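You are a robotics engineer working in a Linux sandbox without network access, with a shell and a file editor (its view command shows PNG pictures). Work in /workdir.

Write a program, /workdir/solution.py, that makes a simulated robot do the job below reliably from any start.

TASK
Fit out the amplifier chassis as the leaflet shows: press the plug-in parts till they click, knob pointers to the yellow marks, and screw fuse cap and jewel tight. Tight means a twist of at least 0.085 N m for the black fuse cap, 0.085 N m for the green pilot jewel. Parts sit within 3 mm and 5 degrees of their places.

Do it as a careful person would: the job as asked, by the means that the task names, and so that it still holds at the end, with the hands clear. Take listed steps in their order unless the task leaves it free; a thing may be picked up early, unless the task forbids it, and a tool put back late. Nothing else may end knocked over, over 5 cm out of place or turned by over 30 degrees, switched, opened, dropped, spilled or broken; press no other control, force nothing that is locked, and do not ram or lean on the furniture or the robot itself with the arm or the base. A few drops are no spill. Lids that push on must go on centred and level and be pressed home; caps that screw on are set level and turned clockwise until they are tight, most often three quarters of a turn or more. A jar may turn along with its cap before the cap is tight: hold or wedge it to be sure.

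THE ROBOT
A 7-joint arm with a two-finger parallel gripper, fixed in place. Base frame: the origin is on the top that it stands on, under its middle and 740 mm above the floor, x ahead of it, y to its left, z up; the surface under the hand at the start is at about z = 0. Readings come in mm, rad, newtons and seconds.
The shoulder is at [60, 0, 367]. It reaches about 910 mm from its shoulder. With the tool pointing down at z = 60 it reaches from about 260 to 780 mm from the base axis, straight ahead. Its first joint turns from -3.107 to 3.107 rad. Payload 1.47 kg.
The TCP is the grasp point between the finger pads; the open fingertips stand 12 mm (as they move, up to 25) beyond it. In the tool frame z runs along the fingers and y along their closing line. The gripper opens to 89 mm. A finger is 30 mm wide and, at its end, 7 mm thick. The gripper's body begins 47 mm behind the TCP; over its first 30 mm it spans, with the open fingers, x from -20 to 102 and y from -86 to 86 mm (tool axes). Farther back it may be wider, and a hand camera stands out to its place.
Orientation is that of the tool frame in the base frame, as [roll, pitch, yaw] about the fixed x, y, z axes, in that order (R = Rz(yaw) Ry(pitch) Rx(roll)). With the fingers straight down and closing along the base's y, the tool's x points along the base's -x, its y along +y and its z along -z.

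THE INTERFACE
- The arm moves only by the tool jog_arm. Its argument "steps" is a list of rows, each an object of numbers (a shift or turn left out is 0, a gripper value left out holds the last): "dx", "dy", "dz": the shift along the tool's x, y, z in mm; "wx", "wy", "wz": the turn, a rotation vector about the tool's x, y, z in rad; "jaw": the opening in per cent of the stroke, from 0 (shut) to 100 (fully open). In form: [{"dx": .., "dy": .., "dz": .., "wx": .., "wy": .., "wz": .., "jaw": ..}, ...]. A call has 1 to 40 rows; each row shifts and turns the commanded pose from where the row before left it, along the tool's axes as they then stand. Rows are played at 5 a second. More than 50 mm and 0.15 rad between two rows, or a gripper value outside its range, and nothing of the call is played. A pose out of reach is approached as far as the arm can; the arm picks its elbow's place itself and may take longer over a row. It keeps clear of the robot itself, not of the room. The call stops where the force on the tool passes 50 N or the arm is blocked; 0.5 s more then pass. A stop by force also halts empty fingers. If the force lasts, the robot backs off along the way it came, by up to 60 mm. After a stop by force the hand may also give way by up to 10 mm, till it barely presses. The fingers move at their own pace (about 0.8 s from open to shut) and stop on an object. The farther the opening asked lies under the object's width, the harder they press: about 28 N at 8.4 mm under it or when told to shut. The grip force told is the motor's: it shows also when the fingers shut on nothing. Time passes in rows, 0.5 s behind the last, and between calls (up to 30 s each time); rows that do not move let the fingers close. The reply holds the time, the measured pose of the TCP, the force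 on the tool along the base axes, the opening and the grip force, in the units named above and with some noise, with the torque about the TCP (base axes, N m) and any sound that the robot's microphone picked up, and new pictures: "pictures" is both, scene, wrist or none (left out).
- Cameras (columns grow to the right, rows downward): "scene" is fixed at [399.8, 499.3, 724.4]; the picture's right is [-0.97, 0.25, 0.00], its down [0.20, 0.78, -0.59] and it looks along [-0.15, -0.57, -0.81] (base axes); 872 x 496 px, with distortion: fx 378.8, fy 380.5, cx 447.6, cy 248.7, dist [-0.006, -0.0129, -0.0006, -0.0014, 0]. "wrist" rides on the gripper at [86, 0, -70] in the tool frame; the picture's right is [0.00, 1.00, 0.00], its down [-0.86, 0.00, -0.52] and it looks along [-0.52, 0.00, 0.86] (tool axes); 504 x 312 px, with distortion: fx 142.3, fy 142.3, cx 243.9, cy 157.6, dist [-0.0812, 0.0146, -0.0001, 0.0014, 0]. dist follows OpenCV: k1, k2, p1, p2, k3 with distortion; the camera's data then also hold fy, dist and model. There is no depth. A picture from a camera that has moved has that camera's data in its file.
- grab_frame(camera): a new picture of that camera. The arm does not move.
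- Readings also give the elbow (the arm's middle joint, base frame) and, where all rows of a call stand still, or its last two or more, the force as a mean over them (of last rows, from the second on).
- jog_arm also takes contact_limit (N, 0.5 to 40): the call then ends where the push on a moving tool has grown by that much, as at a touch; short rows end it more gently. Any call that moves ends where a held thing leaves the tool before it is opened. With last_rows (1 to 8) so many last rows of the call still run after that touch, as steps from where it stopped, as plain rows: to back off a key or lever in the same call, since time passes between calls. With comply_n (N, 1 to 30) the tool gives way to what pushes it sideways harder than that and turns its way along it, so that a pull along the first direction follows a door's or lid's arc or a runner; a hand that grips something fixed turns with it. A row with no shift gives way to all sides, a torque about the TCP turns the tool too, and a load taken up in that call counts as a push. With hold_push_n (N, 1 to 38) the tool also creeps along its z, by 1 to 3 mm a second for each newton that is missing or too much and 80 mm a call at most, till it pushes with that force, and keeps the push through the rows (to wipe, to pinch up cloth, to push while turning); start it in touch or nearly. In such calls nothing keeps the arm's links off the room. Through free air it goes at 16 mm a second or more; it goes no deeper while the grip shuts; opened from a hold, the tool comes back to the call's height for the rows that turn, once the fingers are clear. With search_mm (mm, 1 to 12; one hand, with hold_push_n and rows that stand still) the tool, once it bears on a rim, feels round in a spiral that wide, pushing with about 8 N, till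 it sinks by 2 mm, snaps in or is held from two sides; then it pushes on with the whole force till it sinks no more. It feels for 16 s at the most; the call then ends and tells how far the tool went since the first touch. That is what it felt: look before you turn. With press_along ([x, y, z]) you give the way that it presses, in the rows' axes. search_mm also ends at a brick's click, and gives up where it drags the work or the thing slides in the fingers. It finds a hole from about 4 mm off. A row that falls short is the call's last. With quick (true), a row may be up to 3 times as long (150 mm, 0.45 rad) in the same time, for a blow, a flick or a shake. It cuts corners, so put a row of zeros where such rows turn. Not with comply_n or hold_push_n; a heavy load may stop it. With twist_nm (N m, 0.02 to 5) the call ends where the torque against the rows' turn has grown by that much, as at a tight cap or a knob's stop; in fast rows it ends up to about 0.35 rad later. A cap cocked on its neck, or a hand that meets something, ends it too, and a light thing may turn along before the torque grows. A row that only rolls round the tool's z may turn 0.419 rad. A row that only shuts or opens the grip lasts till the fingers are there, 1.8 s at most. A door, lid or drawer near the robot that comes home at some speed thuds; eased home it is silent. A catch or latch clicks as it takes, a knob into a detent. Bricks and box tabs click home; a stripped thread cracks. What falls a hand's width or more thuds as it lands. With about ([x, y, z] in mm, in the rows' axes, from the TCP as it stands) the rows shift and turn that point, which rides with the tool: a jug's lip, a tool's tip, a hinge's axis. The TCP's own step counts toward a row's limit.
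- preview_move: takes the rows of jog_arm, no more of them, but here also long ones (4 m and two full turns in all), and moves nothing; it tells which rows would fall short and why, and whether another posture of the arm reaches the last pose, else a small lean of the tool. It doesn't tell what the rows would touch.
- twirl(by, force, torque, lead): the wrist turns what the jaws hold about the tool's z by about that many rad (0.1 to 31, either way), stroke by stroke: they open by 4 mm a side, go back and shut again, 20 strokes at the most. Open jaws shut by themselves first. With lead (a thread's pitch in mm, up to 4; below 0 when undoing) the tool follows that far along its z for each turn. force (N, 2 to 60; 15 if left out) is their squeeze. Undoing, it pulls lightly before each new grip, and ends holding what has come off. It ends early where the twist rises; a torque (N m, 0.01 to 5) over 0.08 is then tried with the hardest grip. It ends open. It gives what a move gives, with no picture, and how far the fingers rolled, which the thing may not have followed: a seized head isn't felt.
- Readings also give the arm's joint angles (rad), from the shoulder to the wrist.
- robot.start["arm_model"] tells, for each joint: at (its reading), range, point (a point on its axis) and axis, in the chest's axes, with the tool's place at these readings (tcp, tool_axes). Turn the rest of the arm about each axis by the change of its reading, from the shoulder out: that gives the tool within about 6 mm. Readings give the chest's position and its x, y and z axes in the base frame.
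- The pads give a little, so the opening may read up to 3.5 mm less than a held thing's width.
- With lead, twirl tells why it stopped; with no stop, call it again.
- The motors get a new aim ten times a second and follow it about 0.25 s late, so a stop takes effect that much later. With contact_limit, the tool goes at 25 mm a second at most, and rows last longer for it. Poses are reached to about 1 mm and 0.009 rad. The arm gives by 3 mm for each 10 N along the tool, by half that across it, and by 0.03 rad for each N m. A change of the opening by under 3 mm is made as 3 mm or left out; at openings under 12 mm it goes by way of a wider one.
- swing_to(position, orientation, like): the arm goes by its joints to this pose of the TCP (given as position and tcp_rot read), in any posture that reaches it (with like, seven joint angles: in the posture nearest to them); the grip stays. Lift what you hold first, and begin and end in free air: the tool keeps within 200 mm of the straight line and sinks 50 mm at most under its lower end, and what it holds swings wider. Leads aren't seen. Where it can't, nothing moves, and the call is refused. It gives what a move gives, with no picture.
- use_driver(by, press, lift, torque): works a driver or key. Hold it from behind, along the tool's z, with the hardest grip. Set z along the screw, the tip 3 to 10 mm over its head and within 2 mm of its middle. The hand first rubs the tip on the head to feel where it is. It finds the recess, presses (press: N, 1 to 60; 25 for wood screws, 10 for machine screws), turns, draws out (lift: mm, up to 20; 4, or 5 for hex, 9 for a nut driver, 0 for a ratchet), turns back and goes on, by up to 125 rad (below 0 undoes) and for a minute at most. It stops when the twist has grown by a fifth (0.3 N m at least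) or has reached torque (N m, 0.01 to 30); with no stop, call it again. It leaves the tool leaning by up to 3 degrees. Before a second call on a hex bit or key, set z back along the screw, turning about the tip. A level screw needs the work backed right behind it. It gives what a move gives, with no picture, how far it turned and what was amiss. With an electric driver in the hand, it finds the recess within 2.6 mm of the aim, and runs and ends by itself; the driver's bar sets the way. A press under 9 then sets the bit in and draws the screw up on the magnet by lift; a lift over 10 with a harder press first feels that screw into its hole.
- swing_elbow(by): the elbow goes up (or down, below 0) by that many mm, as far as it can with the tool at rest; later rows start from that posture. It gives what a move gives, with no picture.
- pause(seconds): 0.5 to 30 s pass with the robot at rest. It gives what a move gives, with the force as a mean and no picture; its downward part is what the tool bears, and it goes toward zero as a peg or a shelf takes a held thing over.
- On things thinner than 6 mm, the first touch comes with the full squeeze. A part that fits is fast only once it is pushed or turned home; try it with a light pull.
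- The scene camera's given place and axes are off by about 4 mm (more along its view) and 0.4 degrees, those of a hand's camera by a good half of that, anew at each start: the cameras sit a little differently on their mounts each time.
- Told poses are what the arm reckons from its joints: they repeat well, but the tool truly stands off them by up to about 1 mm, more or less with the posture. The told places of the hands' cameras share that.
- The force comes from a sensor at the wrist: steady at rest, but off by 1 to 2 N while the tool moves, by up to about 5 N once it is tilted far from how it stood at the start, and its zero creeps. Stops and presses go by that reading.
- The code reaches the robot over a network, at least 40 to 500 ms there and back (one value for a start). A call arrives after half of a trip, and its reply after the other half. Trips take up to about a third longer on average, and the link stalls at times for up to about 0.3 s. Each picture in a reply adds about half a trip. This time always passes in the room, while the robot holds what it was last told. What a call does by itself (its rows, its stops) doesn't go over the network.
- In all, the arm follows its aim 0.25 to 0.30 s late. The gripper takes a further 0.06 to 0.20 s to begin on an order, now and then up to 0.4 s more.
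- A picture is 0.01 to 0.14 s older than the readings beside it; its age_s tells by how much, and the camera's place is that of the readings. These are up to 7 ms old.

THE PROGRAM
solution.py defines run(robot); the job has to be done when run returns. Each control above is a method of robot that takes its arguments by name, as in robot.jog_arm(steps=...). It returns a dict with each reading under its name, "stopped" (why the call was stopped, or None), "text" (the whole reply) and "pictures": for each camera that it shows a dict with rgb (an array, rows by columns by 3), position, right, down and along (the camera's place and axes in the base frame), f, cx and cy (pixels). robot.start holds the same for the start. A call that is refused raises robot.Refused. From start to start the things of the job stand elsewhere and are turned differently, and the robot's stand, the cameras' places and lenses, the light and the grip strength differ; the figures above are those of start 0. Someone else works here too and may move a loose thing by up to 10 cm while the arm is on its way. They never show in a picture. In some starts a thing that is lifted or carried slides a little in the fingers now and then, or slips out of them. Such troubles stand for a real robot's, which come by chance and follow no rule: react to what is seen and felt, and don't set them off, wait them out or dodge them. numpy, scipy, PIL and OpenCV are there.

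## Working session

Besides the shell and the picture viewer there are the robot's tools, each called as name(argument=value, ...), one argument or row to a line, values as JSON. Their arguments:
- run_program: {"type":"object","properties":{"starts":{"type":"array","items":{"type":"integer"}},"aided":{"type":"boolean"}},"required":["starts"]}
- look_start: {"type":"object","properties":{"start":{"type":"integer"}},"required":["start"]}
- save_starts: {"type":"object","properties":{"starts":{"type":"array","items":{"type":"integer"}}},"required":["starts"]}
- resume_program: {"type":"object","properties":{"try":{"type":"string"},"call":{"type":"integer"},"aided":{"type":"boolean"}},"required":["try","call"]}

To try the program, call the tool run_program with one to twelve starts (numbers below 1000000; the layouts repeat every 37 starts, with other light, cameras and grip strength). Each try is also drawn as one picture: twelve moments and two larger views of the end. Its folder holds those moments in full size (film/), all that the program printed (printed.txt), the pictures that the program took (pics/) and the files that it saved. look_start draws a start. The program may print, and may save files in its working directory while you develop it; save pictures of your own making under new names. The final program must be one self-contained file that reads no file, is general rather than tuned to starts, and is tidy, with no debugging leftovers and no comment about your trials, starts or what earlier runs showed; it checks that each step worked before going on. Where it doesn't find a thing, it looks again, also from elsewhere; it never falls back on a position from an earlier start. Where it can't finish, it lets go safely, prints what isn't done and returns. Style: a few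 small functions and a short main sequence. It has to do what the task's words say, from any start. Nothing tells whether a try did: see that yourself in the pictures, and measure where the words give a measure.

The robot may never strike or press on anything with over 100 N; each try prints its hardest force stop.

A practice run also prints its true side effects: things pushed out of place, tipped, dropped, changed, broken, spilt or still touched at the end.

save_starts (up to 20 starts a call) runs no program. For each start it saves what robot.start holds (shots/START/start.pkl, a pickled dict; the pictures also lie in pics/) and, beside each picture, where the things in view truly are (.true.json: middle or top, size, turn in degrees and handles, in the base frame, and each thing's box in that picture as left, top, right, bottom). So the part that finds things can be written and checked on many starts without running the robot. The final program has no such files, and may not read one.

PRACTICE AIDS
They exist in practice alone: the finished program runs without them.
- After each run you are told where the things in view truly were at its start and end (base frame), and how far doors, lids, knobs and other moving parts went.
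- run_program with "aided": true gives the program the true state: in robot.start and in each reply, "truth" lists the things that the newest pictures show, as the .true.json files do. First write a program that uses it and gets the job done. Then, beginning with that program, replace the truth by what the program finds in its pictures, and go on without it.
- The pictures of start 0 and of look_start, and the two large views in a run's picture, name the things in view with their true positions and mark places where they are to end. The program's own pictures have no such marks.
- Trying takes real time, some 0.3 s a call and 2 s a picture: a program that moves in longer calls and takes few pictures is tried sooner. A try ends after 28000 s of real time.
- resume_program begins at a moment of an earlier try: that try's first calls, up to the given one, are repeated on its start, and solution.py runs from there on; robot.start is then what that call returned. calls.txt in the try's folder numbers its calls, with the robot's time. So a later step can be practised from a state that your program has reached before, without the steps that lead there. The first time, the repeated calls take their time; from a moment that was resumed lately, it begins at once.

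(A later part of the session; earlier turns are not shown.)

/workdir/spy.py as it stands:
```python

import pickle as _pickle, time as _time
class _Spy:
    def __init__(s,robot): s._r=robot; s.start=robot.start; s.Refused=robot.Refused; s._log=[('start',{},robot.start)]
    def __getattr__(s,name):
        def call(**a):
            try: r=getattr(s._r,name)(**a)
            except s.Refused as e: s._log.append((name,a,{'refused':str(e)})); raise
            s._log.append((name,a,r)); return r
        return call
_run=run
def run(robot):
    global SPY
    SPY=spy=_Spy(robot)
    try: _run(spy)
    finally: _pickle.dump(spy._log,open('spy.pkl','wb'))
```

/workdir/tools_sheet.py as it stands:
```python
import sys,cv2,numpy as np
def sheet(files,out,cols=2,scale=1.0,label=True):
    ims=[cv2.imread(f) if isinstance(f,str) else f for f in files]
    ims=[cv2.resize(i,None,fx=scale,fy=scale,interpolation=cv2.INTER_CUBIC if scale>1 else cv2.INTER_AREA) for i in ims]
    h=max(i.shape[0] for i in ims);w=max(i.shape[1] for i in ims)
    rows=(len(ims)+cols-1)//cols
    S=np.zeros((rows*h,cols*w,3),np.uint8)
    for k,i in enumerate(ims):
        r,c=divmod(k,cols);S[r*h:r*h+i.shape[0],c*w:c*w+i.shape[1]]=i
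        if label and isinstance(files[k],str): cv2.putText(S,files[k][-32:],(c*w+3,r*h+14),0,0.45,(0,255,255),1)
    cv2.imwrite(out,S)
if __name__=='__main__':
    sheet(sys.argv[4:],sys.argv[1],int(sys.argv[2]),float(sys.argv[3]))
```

```bash
cd /workdir; ls; wc -l src/*.py dev.py explib.py spy.py; cat src/a_geom.py src/b_arm.py
```

```text
__pycache__
base0.py
cam0.py
dev.py
exp1.py
exp2.py
exp3.py
exp4.py
exp5.py
exp6.py
exp7.py
exp8.py
exp9.py
explib.py
kin0.py
kin1.py
lib0.py
m1.py
m2.py
m3.py
m4.py
m5.py
m6.py
mk.sh
pics
runs
shots
solution.py
spy.py
src
start0
tools_dump.py
tools_sheet.py
v
  108 src/a_geom.py
  191 src/b_arm.py
   58 src/c_view.py
  113 src/d_chassis.py
   41 src/e_parts.py
   38 src/g_plan.py
   31 dev.py
   91 explib.py
   16 spy.py
  687 total
import cv2
import numpy as np
from scipy.optimize import least_squares
from scipy.spatial.transform import Rotation

# ---------------------------------------------------------------- geometry

UP = np.array([0.0, 0.0, 1.0])


def vec(*values):
    return np.array(values, float)


def norm(v):
    return np.sqrt(dot(v, v))


def dot(a, b):
    return np.einsum("...i,...i->...", a, b)


def unit(v):
    return v / np.maximum(norm(v), 1e-9)[..., None]


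def wrap(angle):
    return (angle + np.pi) % (2 * np.pi) - np.pi


def heading(angle):
    """The level unit vector at this angle from the base's x."""
    return np.stack([np.cos(angle), np.sin(angle), np.zeros(np.shape(angle))], -1)


def turn(axis, angle):
    """Rotation matrices about x, y or z (axis 0, 1 or 2)."""
    j, k = (axis + 1) % 3, (axis + 2) % 3
    R = np.zeros(np.shape(angle) + (3, 3))
    R[..., axis, axis] = 1
    R[..., j, j] = R[..., k, k] = np.cos(angle)
    R[..., k, j], R[..., j, k] = np.sin(angle), -np.sin(angle)
    return R


def frame(z, x):
    """Rotation matrices with this z axis and an x axis as near as can be to x."""
    z = unit(z)
    x = unit(x - z * dot(x, z)[..., None])
    return np.stack(np.broadcast_arrays(x, np.cross(z, x), z), -1)


def rotvec(R):
    return Rotation.from_matrix(R).as_rotvec()


def rotation(v):
    return Rotation.from_rotvec(v).as_matrix()


def angle_between(a, b):
    return np.arctan2(norm(np.cross(a, b)), dot(a, b))


def grid(*axes):
    """All combinations of the values, one column for each axis."""
    return np.stack(np.meshgrid(*axes, indexing="ij"), -1).reshape(-1, len(axes)).astype(float)


class Box:
    def __init__(self, centre, half, R=np.eye(3)):
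        self.centre, self.half, self.R = np.asarray(centre, float), np.asarray(half, float), R

    def distance(self, points):
        d = np.abs((points - self.centre) @ self.R) - self.half
        return norm(np.maximum(d, 0)) + np.minimum(d.max(-1), 0)


class Cylinder:
    def __init__(self, foot, axis, length, radius):
        self.centre, self.axis = foot + axis * length / 2, axis
        self.half = vec(radius, length / 2)

    def distance(self, points):
        offset = points - self.centre
        along = offset @ self.axis
        a = np.sqrt(np.maximum(dot(offset, offset) - along ** 2, 0)) - self.half[0]
        b = np.abs(along) - self.half[1]
        return np.hypot(np.maximum(a, 0), np.maximum(b, 0)) + np.minimum(np.maximum(a, b), 0)


def clearance(balls, solids, far=40.0):
    """Least gap between sets of balls (..., n, [x, y, z, radius]) and the solids."""
    points, radii = balls[..., :3], balls[..., 3]
    gap = np.full(radii.shape, far)
    flat = points.reshape(-1, 3)
    low, high, reach = flat.min(0), flat.max(0), radii.max() + far
    for solid in solids:
        if norm(np.clip(solid.centre, low, high) - solid.centre) < norm(solid.half) + reach:
            gap = np.minimum(gap, solid.distance(points) - radii)
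    return gap.min(-1)


def carried(balls, p, R):
    """Balls given in a frame, placed at the poses (p, R) of that frame."""
    points = p[..., None, :] + balls[:, :3] @ np.swapaxes(R, -1, -2)
    return np.concatenate([points, np.broadcast_to(balls[:, 3:], points.shape[:-1] + (1,))], -1)


# ---------------------------------------------------------------- the robot's shape and motion

SHOULDER = vec(60, 0, 367)
UPPER_ARM, FOREARM, WRIST = vec(52.5, 0, 293), vec(-77.5, 0, 342.5), vec(-76, 0, 247)
STAND = [Box((5, 40, 85), (135, 170, 15)), Cylinder(vec(0, 0, 0), UP, 70, 110),
         Cylinder(vec(60, 0, 100), UP, 12, 64), Cylinder(vec(60, 0, 100), UP, 190, 48)]
TABLE = Box((0, 0, -50), (2000, 2000, 50))
POLE = Cylinder(vec(-100, 170, 100), UP, 900, 35)
FULL_OPENING = 88.9
PAD_WIDTH, PAD_LENGTH = 30.0, 37.0


def fingertip(opening):
    """How far the fingertips stand beyond the TCP."""
    return np.sqrt(55.0 ** 2 - (opening / 2 - 9) ** 2) - 30


def hand_balls(opening):
    """The gripper and its camera as balls in the tool frame."""
    y, z = opening / 2, fingertip(opening)
    finger = [grid(np.linspace(-12.5, 12.5, 5), [y + 3.5], z - 3.5 - vec(0, 6, 13, 21, 29, 37), [3.5]),
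              grid([-4, 4], [y + 9.5], [z - 12], [4.5]), grid([-3, 3], [y + 12], [z - 21], [6]),
              grid([0], [y + 13], [z - 31], [9]), grid([-8, 8], [y + 11], [z - 47], [8]),
              grid([0], [y + 19], [z - 44], [9]), grid([0], [y + 26], [z - 59], [9]),
              grid([0], [0.75 * y + 46], [-40 - 0.72 * y], [11])]
    body = [grid([-10, 5, 19], np.linspace(-41, 41, 5), [-61], [13]),
            grid([-7, 13], [-31, 0, 31], [-84, -110], [23]), grid([0], [-12, 12], [-135, -160], [40]),
            grid([-46], [-12, 12], [-97, -113], [16]), grid([93], [0], [-85], [20]),
            grid([66], [0], [-104], [12]), grid([0], [0], [-200, -240], [48])]
    finger = np.concatenate(finger)
    return np.concatenate([finger, finger * (1, -1, 1, 1)] + body)


def forward(q):
    """The tool's pose, and the arm's links as balls, at joint angles q."""
    R3 = turn(2, q[..., 0]) @ turn(1, q[..., 1]) @ turn(2, q[..., 2])
    R4 = R3 @ turn(1, q[..., 3])
    R6 = R4 @ turn(2, q[..., 4]) @ turn(1, q[..., 5])
    elbow = SHOULDER + R3 @ UPPER_ARM
    wrist = elbow + R4 @ FOREARM
    links = [carried(grid([0], [0], [-100], [62]), elbow, R3), carried(grid([0], [-45, 45], [0], [58]), elbow, R3),
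             carried(grid([0], [0], [-260, -180, -100], [52]), wrist, R4),
             carried(grid([0], [-40, 40], [0], [50]), wrist, R6)]
    return wrist + R6 @ WRIST, R6 @ turn(2, q[..., 6] + np.pi), np.concatenate(links, -2)


def postures(p, R, limits, q7=np.linspace(-2.95, 2.95, 60)):
    """All joint angles that give this tool pose, over a range of angles of the last joint."""
    R6 = R @ turn(2, -q7 - np.pi)
    span = p - R6 @ WRIST - SHOULDER
    d, l1, l2 = norm(span), norm(UPPER_ARM), norm(FOREARM)
    sx, sz = dot(span, R6[..., 0]), dot(span, R6[..., 2])
    with np.errstate(invalid="ignore"):
        q4 = np.arccos((d * d - l1 * l1 - l2 * l2) / (2 * l1 * l2))
        q4 += np.arctan2(UPPER_ARM[0], UPPER_ARM[2]) - np.arctan2(FOREARM[0], FOREARM[2])
        span4 = FOREARM + turn(1, -q4) @ UPPER_ARM
        spread = np.arccos(span4[:, 2] / np.hypot(sx, sz))
    found = []
    for side in (1, -1):
        q6 = wrap(-np.arctan2(sx, sz) - side * spread)
        R5 = R6 @ turn(1, -q6)
        q5 = wrap(np.arctan2(0, span4[:, 0]) - np.arctan2(dot(span, R5[..., 1]), dot(span, R5[..., 0])))
        R3 = R5 @ turn(2, -q5) @ turn(1, -q4)
        q1, q3 = np.arctan2(R3[:, 1, 2], R3[:, 0, 2]), np.arctan2(R3[:, 2, 1], -R3[:, 2, 0])
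        q2 = np.arccos(np.clip(R3[:, 2, 2], -1, 1))
        found += [np.stack([q1, q2, q3, q4, q5, q6, q7], 1),
                  np.stack([wrap(q1 + np.pi), -q2, wrap(q3 + np.pi), q4, q5, q6, q7], 1)]
    q = np.concatenate(found)
    return q[((q > limits[0] + 0.06) & (q < limits[1] - 0.06)).all(1)]


def jacobian(q):
    """How the tool's place (in units of 300 mm) and turn follow from the joints."""
    p, R, _ = forward(np.concatenate([q[..., None, :], q[..., None, :] + 1e-4 * np.eye(7)], -2))
    W = R[..., 1:, :, :] @ np.swapaxes(R[..., :1, :, :], -1, -2)
    spin = np.stack([W[..., 2, 1], W[..., 0, 2], W[..., 1, 0]], -1)
    return np.swapaxes(np.concatenate([(p[..., 1:, :] - p[..., :1, :]) / 300, spin], -1), -1, -2) / 1e-4


class Trouble(Exception):
    """A step did not go as planned."""


class Arm:
    def __init__(self, robot):
        self.robot = robot
        self.limits = np.array(robot.start["arm_model"]["range"]).T
        self.load = np.zeros((0, 4))
        self.note(robot.start)

    def note(self, reply):
        self.reply, self.q = reply, vec(*reply["joint angles"])
        self.p, self.R = vec(*reply["position"]), Rotation.from_euler("xyz", reply["tcp_rot"]).as_matrix()
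        self.opening, self.force = reply["opening"], vec(*reply["contact_force"])
        return reply

    def jog(self, rows, **options):
        return self.note(self.robot.jog_arm(steps=rows, **options))

    def line(self, p, R=None, step=30.0, rest=0, **options):
        """Moves the tool straight to a pose, by step mm a row, and rests there for some rows."""
        R = self.R if R is None else R
        spin = rotvec(self.R.T @ R)
        n = int(np.clip(np.ceil(max(norm(p - self.p) / step, norm(spin) / 0.12)), 1, 40 - rest))
        shifts = [(p - self.p) / n @ self.R @ rotation(spin * i / n) for i in range(n)]
        rows = [dict(zip(("dx", "dy", "dz", "wx", "wy", "wz"), map(float, [*s, *spin / n]))) for s in shifts]
        return self.jog(rows + [{}] * rest, **options)

    def jaws(self, opening):
        return self.jog([{"jaw": float(np.clip(100 * opening / FULL_OPENING, 0, 100))}])

    def body_clearance(self, q, solids, opening):
        """Gaps of the hand with its load, and of the links, to the solids and to the robot itself."""
        p, R, links = forward(q)
        hand = carried(np.concatenate([hand_balls(opening)[::2], hand_balls(opening)[-40:], self.load]), p, R)
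        bulge = SHOULDER + (turn(2, q[..., :1]) @ vec(0, 30, -95))
        to_shoulder = (np.minimum(norm(hand[..., :3] - SHOULDER) - 85, norm(hand[..., :3] - bulge) - 106)
                       - hand[..., 3]).min(-1)
        to_forearm = (norm(hand[..., -40:, None, :3] - links[..., None, :5, :3])
                      - hand[..., -40:, None, 3] - links[..., None, :5, 3]).min((-1, -2))
        own = np.minimum(np.minimum(to_shoulder, to_forearm), clearance(hand, STAND + [POLE]))
        return clearance(hand, solids + [TABLE]), np.minimum(clearance(links, solids + STAND + [POLE, TABLE]), own + 15)

    def posture_for(self, poses, solids, opening):
        """Joint angles at the first pose from which the arm can run through the others, and their cost."""
        path = [postures(*poses[0], self.limits)]
        if not len(path[0]):
            return None, np.inf
        cost = 0.12 * np.abs(path[0] - self.q).sum(1)
        for p, R in poses[1:]:
            nearby = postures(p, R, self.limits)
            if not len(nearby):
                return None, np.inf
            jump = norm(path[-1][:, None] - nearby)
            path.append(nearby[jump.argmin(1)])
            cost += jump.min(1) ** 2 + 10 * (jump.min(1) > 1.0)
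        path = np.array(path)
        margin = np.minimum(path - self.limits[0], self.limits[1] - path).min((0, 2))
        weakest = np.linalg.svd(jacobian(path), compute_uv=False)[..., -1].min(0)
        gap = self.body_clearance(path, solids, opening)[1].min(0)
        elbow = forward(path)[2][..., 1:3, 2].mean((0, 2))
        cost += 4 * np.maximum(0.4 - margin, 0) + 20 * np.maximum(0.15 - weakest, 0) + (660 - elbow) / 200
        cost += (40 - gap) / 30 + 10 * (gap < 15)
        return (path[0, cost.argmin()], cost.min()) if cost.min() < 10 else (None, np.inf)

    def route(self, goal, solids):
        """Joint waypoints to the goal along which nothing is touched, or None."""
        ends = self.body_clearance(np.array([self.q, goal]), solids, self.opening)
        t = np.linspace(0, 1, 13)[:, None]

        def free(a, b):
            q = a[..., None, :] + t * (b - a)[..., None, :]
            hand, links = self.body_clearance(q, solids, self.opening)
            away = np.minimum(norm(q - self.q), norm(q - goal))
            need = np.minimum(25, min(ends[0].min(), 10) - 1 + 40 * away)
            p, R, _ = forward(q)
            upturn = R[..., 2, 2].max(-1) - R[..., [0, -1], 2, 2].max(-1)
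            stray = norm(p - p[..., :1, :] - t * (p[..., -1:, :] - p[..., :1, :])).max(-1)
            sink = np.minimum(p[..., 0, 2], p[..., -1, 2]) - p[..., 2].min(-1)
            return ((hand > need) & (links > min(ends[1].min() - 1, 25))).all(-1) & (stray < 170) & (sink < 40) & (upturn < 0.25) & (R[..., 2, 2].max(-1) < -0.1)

        if free(self.q, goal):
            return [goal]
        rng = np.random.default_rng(0)
        for spread in np.repeat([0.12, 0.25, 0.45, 0.7], 2):
            for share in (vec(0.5), vec(0.2, 0.8), vec(0.05, 0.5, 0.95)):
                bend = spread * (rng.normal(size=(40, 1, 7)) + 0.4 * rng.normal(size=(40, len(share), 7)))
                vias = np.clip(self.q + share[:, None] * (goal - self.q) + bend, *(self.limits + [[0.1], [-0.1]]))
                ways = np.concatenate([np.tile(self.q, (40, 1, 1)), vias, np.tile(goal, (40, 1, 1))], 1)
                for i in range(len(share) + 1):
                    ways = ways[free(ways[:, i], ways[:, i + 1])] if len(ways) else ways
                if len(ways):
                    return list(min(ways, key=lambda way: norm(np.diff(way, axis=0)).sum())[1:])
        return None

    def swing(self, goal, solids):
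        """Goes by the joints to the posture goal."""
        way = self.route(goal, solids)
        if way is None:
            raise Trouble("no free way for the arm")
        for q in way:
            p, R, _ = forward(q)
            try:
                self.note(self.robot.swing_to(position=p.tolist(), like=q.tolist(),
                                              orientation=Rotation.from_matrix(R).as_euler("xyz").tolist()))
            except self.robot.Refused as refusal:
                raise Trouble(f"the arm refused: {refusal}") from None
            if self.reply["stopped"]:
                raise Trouble(f"the arm stopped: {self.reply['stopped']}")
```

```bash
cd /workdir; cat src/c_view.py src/d_chassis.py src/e_parts.py src/g_plan.py
```

```text
# ---------------------------------------------------------------- pictures


class View:
    """A picture with its camera. mount corrects the camera's given place and axes."""

    def __init__(self, picture, mount=np.zeros(6)):
        self.rgb, self.mount = picture["rgb"].astype(np.float32), mount
        self.told_p = vec(*picture["position"])
        self.told_R = Rotation.from_matrix(vec(picture["right"], picture["down"], picture["along"]).T).as_matrix()
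        self.f, self.middle = vec(picture["f"], picture.get("fy", picture["f"])), vec(picture["cx"], picture["cy"])
        self.dist, self.size = vec(*picture["dist"]), vec(*self.rgb.shape[1::-1])
        self.clear = np.ones(self.rgb.shape[:2], np.float32)
        self.remount(mount)

    def remount(self, mount):
        self.mount, self.p, self.R = mount, self.told_p + self.told_R @ mount[:3], self.told_R @ rotation(mount[3:])

    def project(self, points):
        """Columns and rows of points; points outside the field of view land outside the picture."""
        local = (points - self.p) @ self.R
        x, y = (local[..., i] / np.maximum(local[..., 2], 1e-3) for i in (0, 1))
        k1, k2, p1, p2, k3 = self.dist
        r2 = np.minimum(x * x + y * y, 1.3 * norm(self.size / 2 / self.f) ** 2)
        gain = 1 + r2 * (k1 + r2 * (k2 + r2 * k3)) + 2 * (p1 * np.clip(y, -3, 3) + p2 * np.clip(x, -3, 3))
        return np.stack([x * gain + p2 * r2, y * gain + p1 * r2], -1) * self.f + self.middle

    def rays(self, pixels):
        K = vec((self.f[0], 0, self.middle[0]), (0, self.f[1], self.middle[1]), (0, 0, 1))
        flat = cv2.undistortPointsIter(np.reshape(pixels, (-1, 1, 2)).astype(float), K, self.dist, None, None,
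                                       (cv2.TERM_CRITERIA_COUNT, 30, 0)).reshape(np.shape(pixels))
        return unit(np.concatenate([flat, np.ones_like(flat[..., :1])], -1)) @ self.R.T

    def on_level(self, pixels, z):
        rays = self.rays(pixels)
        return self.p + rays * ((z - self.p[2]) / np.minimum(rays[..., 2], -0.05))[..., None]

    def pick(self, image, pixels):
        """Values of an image of this picture's size at the pixels, zero outside it."""
        flat = np.clip(pixels, -9, 9999).astype(np.float32).reshape(-1, 2)
        rows = np.concatenate([flat, np.zeros((-len(flat) % 256, 2), np.float32)]).reshape(-1, 256, 2)
        values = cv2.remap(image, rows, None, cv2.INTER_LINEAR)
        return values.reshape((-1,) + image.shape[2:])[:len(flat)].reshape(pixels.shape[:-1] + image.shape[2:])

    def outline(self, points):
        """A mask of the pixels that the hull of the points covers."""
        mask = np.zeros(self.clear.shape, np.uint8)
        ahead = points[(points - self.p) @ self.R[:, 2] > 8]
        if len(ahead) > 2:
            cv2.fillConvexPoly(mask, cv2.convexHull(np.clip(self.project(ahead), -3000, 3000).astype(np.int32)), 1)
        return mask > 0

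    def hide(self, balls):
        """Marks what these balls cover as not to be trusted."""
        for ball in balls[(balls[:, :3] - self.p) @ self.R[:, 2] > balls[:, 3]]:
            sight = frame(ball[:3] - self.p, self.R[:, 0])
            self.clear[self.outline(ball[:3] + (ball[3] + 2) * heading(np.arange(10) * np.pi / 5) @ sight.T)] = 0

# ---------------------------------------------------------------- the chassis

DECK = 52.0
PREAMPS = [(-155, -2), (-100, -2), (-45, -2)]
OUTPUTS, RECTIFIER = [(-68, 65), (-3, 65)], (64, 65)
CLAMPS, LINK = [(22, -4), (87, -4)], (152, -10)
SHAFTS, PILOT, FUSE = [(-155, -70), (-100, -70), (-45, -70), (10, -70)], (85, -70), (152, -70)


def ring(inner, outer):
    return lambda x, y: np.abs(np.hypot(x, y) - (inner + outer) / 2) < (outer - inner) / 2, outer + 3, outer + 3


def word(width):
    return lambda x, y: (np.abs(x) < width / 2) & (np.abs(y) < 2.25), width / 2 + 3, 5.25


ARROW = lambda x, y: (y < 3) & (np.abs(x) < (y + 6) / 2), 7.5, 7.5
MARKS = ([(vec(x, y, DECK + 7.3), ring(6.5, 13)) for x, y in PREAMPS]
         + [(vec(x, y, DECK + 12.6), ring(10, 17.5)) for x, y in OUTPUTS]
         + [(vec(x, y, DECK + 14), ring(15.7, 18.5)) for x, y in CLAMPS]
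         + [(vec(x, y + 22.05, DECK), ARROW) for x, y in SHAFTS]
         + [(vec(x - 0.55, y - below, DECK), word(width)) for (x, y), below, width in zip(
             PREAMPS + OUTPUTS + [RECTIFIER, LINK] + SHAFTS + [PILOT, FUSE],
             [22.9] * 3 + [24.95] * 3 + [21.3] + [21.05] * 6, (27, 27, 27, 26, 26, 31, 14, 17, 19, 28, 29, 18, 17))])


class Place:
    """A level frame on the table."""

    def __init__(self, x, y, yaw):
        self.pose, self.R = vec(x, y, yaw), turn(2, yaw)

    def at(self, *local):
        return self.put(vec(*local))

    def put(self, points):
        return vec(*self.pose[:2], 0) + points @ self.R.T

    def take(self, points):
        return (points - vec(*self.pose[:2], 0)) @ self.R


def plan_view(view, place, xs, ys, z):
    """The pixels that show a level sheet of points, x to the right and y down."""
    return view.project(place.put(np.stack(np.broadcast_arrays(xs, ys[:, None], z), -1)))


def rough_chassis(view):
    """The chassis' place from a picture taken high above it, and how well it matches there."""
    def traits(rgb):
        total = rgb.sum(-1) + 30
        return np.dstack([np.clip((rgb[..., 2] - rgb[..., 0]) / total + 0.12, -0.1, 0.1) * 5,
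                          np.log(total) / 2]).astype(np.float32)

    drawing = np.full((64, 112, 3), (170, 110, 60), np.float32)
    x, y = np.meshgrid(4.0 * np.arange(112) - 222, 4.0 * np.arange(64) - 126)
    drawing[(np.abs(x) < 190) & (np.abs(y) < 100)] = (70, 80, 75)
    drawing[(np.abs(x) < 186) & (np.abs(y + 70) < 30) | (np.abs(np.abs(x) - 152) < 30) & (np.abs(y - 66) < 32)] = 45
    for centre, (inside, _, _) in MARKS[:5]:
        drawing[inside(x - centre[0], y - centre[1])] = (220, 205, 180)
    steps, best = np.arange(-520, 520, 4.0), (-1, None)
    for yaw in np.radians(np.arange(0, 180, 2.5)):
        sheet = Place(*view.p[:2], yaw)
        seen = traits(view.pick(view.rgb, plan_view(view, sheet, steps, steps, DECK + 4)))
        for flip in (0, 1):
            match = cv2.matchTemplate(seen, traits(np.rot90(drawing, 2 * flip)), cv2.TM_CCOEFF_NORMED)
            row, column = np.unravel_index(match.argmax(), match.shape)
            if match.max() > best[0]:
                best = match.max(), Place(*sheet.at(steps[column] + 222, steps[row] + 126, 0)[:2], yaw + flip * np.pi)
    return best[::-1]


def sight_mark(view, place, mark, reach):
    """The pixel at which a mark shows within reach mm of where it is expected, or None."""
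    (centre, (inside, half_x, half_y)), n = mark, int(2 * reach)
    xs, ys = (np.arange(-int(2 * half) - n, int(2 * half) + n + 1) / 2 for half in (half_x, half_y))
    pixels = plan_view(view, place, centre[0] + xs, centre[1] + ys, centre[2])
    blur = 0.8 / min(norm(pixels[0, 1] - pixels[0, 0]), norm(pixels[1, 0] - pixels[0, 0]))
    if blur > 3.6 or view.pick(view.clear, pixels[n:-n, n:-n]).min() < 1:
        return None
    pattern = cv2.GaussianBlur(inside(*np.meshgrid(xs, ys)).astype(np.float32), (0, 0), blur)[n:-n, n:-n]
    match = cv2.matchTemplate(view.pick(view.rgb, pixels)[..., 0].copy(), pattern, cv2.TM_CCOEFF_NORMED)
    row, column = np.unravel_index(match.argmax(), match.shape)
    if not (0 < row < 2 * n and 0 < column < 2 * n and match.max() > 0.78):
        return None
    peak = [i - n + (a - c) / (a - 2 * b + c) / 2
            for i, (a, b, c) in ((column, match[row, column - 1:column + 2]), (row, match[row - 1:row + 2, column]))]
    return view.project(place.put(centre + vec(*peak, 0) / 2))


def fit_chassis(views, place, reaches=(4, 2.5), calibrate=False):
    """The chassis' place from its marks, with the camera's mount if asked, and the number of marks that agree."""
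    guess, mount, start = place.pose, views[0].mount, place.pose
    for reach in reaches:
        sights = [[(mark[0], pixel) for mark in MARKS
                   if (pixel := sight_mark(view, Place(*guess), mark, reach)) is not None] for view in views]
        if sum(map(len, sights)) < 3:
            return place, 0

        def misses(x):
            for view in views:
                view.remount(x[3:] if calibrate else mount)
            miss = [view.project(Place(*x[:3]).put(np.array([s[0] for s in seen]))) - [s[1] for s in seen]
                    for view, seen in zip(views, sights) if seen]
            return np.r_[(x[:3] - start) * (0.01, 0.01, 3), x[3:] * vec(0.1, 0.1, 0.1, 50, 50, 50)[:len(x) - 3],
                         np.concatenate(miss).ravel()]

        fit = least_squares(misses, np.r_[guess, views[0].mount] if calibrate else guess, loss="cauchy", f_scale=0.5,
                            x_scale="jac")
        guess, miss = fit.x[:3], misses(fit.x)[len(fit.x):].reshape(-1, 2)
    return Place(*guess), int((norm(miss) < 0.8).sum())

# ---------------------------------------------------------------- the parts


class Kind:
    """A round part: bands of (upper end, radius, finish) from its foot up, and the stretch that may be gripped."""

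    def __init__(self, name, bands, ends, grip, width):
        self.name, self.bands, self.ends, self.grip, self.width = name, bands, ends, grip, width
        self.length, self.radius = bands[-1][0], max(band[1] for band in bands)
        self.spans = [(low, high, radius) for low, (high, radius, _) in zip([0] + [b[0] for b in bands], bands)]


OUTPUT_VALVE = Kind("output valve", [(12, 9.5, "pins"), (36, 16, "black"), (84, 15.3, "glass"), (93, 11, "getter")],
                    None, (14, 82), 31)
RECTIFIER_VALVE = Kind("rectifier valve", [(12, 9.5, "pins"), (36, 16, "brown"), (55, 15.5, "glass"), (78, 18.5, "glass"),
                                           (90, 14, "glass"), (99, 10, "getter")], None, (55, 80), 37)
CAPACITOR = Kind("capacitor", [(62, 15, "blue")], None, (2, 62), 30)
PREAMP_VALVE = Kind("preamp valve", [(7, 6, "pins"), (47, 10.5, "glass"), (56, 8, "getter")], None, (8, 50), 21)
CAN = Kind("screening can", [(64, 14.4, "metal")], None, (2, 64), 29)
LINK_PLUG = Kind("link plug", [(7, 6, "pins"), (25, 12, "red")], None, (7, 25), 24)
CARTRIDGE = Kind("fuse", [(32, 3.2, "metal")], None, (0, 32), 6.5)
FUSE_CAP = Kind("fuse cap", [(28, 10.3, "black")], None, (0, 28), 20.5)
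BULB = Kind("pilot bulb", [(12, 4.5, "metal"), (24, 5.4, "cream")], None, (12, 23), 11)
JEWEL = Kind("jewel", [(20, 12.4, "metal"), (25, 11, "green"), (29, 7, "green")], None, (0, 20), 25)
KNOB = Kind("knob", [(3, 14, "cream"), (19, 10.8, "cream")], None, (4, 19), 21.7)


class Part:
    def __init__(self, kind, middle, axis=UP):
        self.kind, self.middle, self.axis = kind, middle, axis

    def at(self, height):
        return self.middle + np.multiply.outer(height - self.kind.length / 2, self.axis)

    def solids(self):
        return [Cylinder(self.at(low), self.axis, high - low, radius) for low, high, radius in self.kind.spans]

    def balls(self):
        heights = np.linspace(0, self.kind.length, 5)
        return np.c_[self.at(heights), np.full(5, self.kind.radius)]

# ---------------------------------------------------------------- choosing grips

TRANSIT = 165.0


def grips(kind, leans):
    """Ways to hold an upright part whose foot is at the origin: TCP, tool axes, and how poor the hold is.
    lean is the angle between the fingers and the part's axis."""
    (low, high), tip = kind.grip, fingertip(kind.width)
    lean, flip, height, depth = grid(leans, [1, -1], np.linspace(low, high, 7), [-5, -2, 1, 4, 7, 11, 16]).T
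    z = -np.stack([np.sin(lean), 0 * lean, np.cos(lean)], -1)
    R = frame(z, flip[:, None] * np.cross(vec(0, 1, 0), z))
    p = height[:, None] * UP + (depth - tip)[:, None] * z
    line = (np.arange(low, high + 0.1, 0.5)[:, None] * UP - p[:, None]) @ R
    touch = (np.abs(line[..., 0]) < PAD_WIDTH / 2 - 1) & (np.abs(line[..., 2] - tip + PAD_LENGTH / 2) < PAD_LENGTH / 2 - 1)
    contact = touch.sum(1) / 2 / min(high - low, 28)
    inset = np.where(touch, np.minimum(PAD_WIDTH / 2 - np.abs(line[..., 0]), tip - line[..., 2]), 0).max(1)
    cost = 2 * np.maximum(1 - contact, 0) + 0.25 * np.maximum(8 - inset, 0)
    good = (contact > 0.3) & (inset > 2.4)
    return p[good], R[good], cost[good]


def hand_gap(p, R, opening, solids, back=25.0):
    """Clearance of the hand at poses, and on its way in: down from above, then along the fingers."""
    balls, gap = hand_balls(opening), np.full(len(p), 40.0)
    for retreat, rise in ((0, 0), (back / 2, 0), (back, 0), (back, 25), (back, 60)):
        live = gap > 0
        if live.any():
            shifted = p[live] - retreat * R[live, :, 2] + rise * UP
            gap[live] = np.minimum(gap[live], clearance(carried(balls, shifted, R[live]), solids))
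    return gap


def over(p, R, opening, load=np.zeros((0, 4))):
    """The pose straight above at which the hand and its load pass over everything on the table."""
    balls = carried(np.concatenate([hand_balls(opening), load]), p, R)
    return p + UP * max(TRANSIT - (balls[:, 2] - balls[:, 3]).min(), 20), R
```

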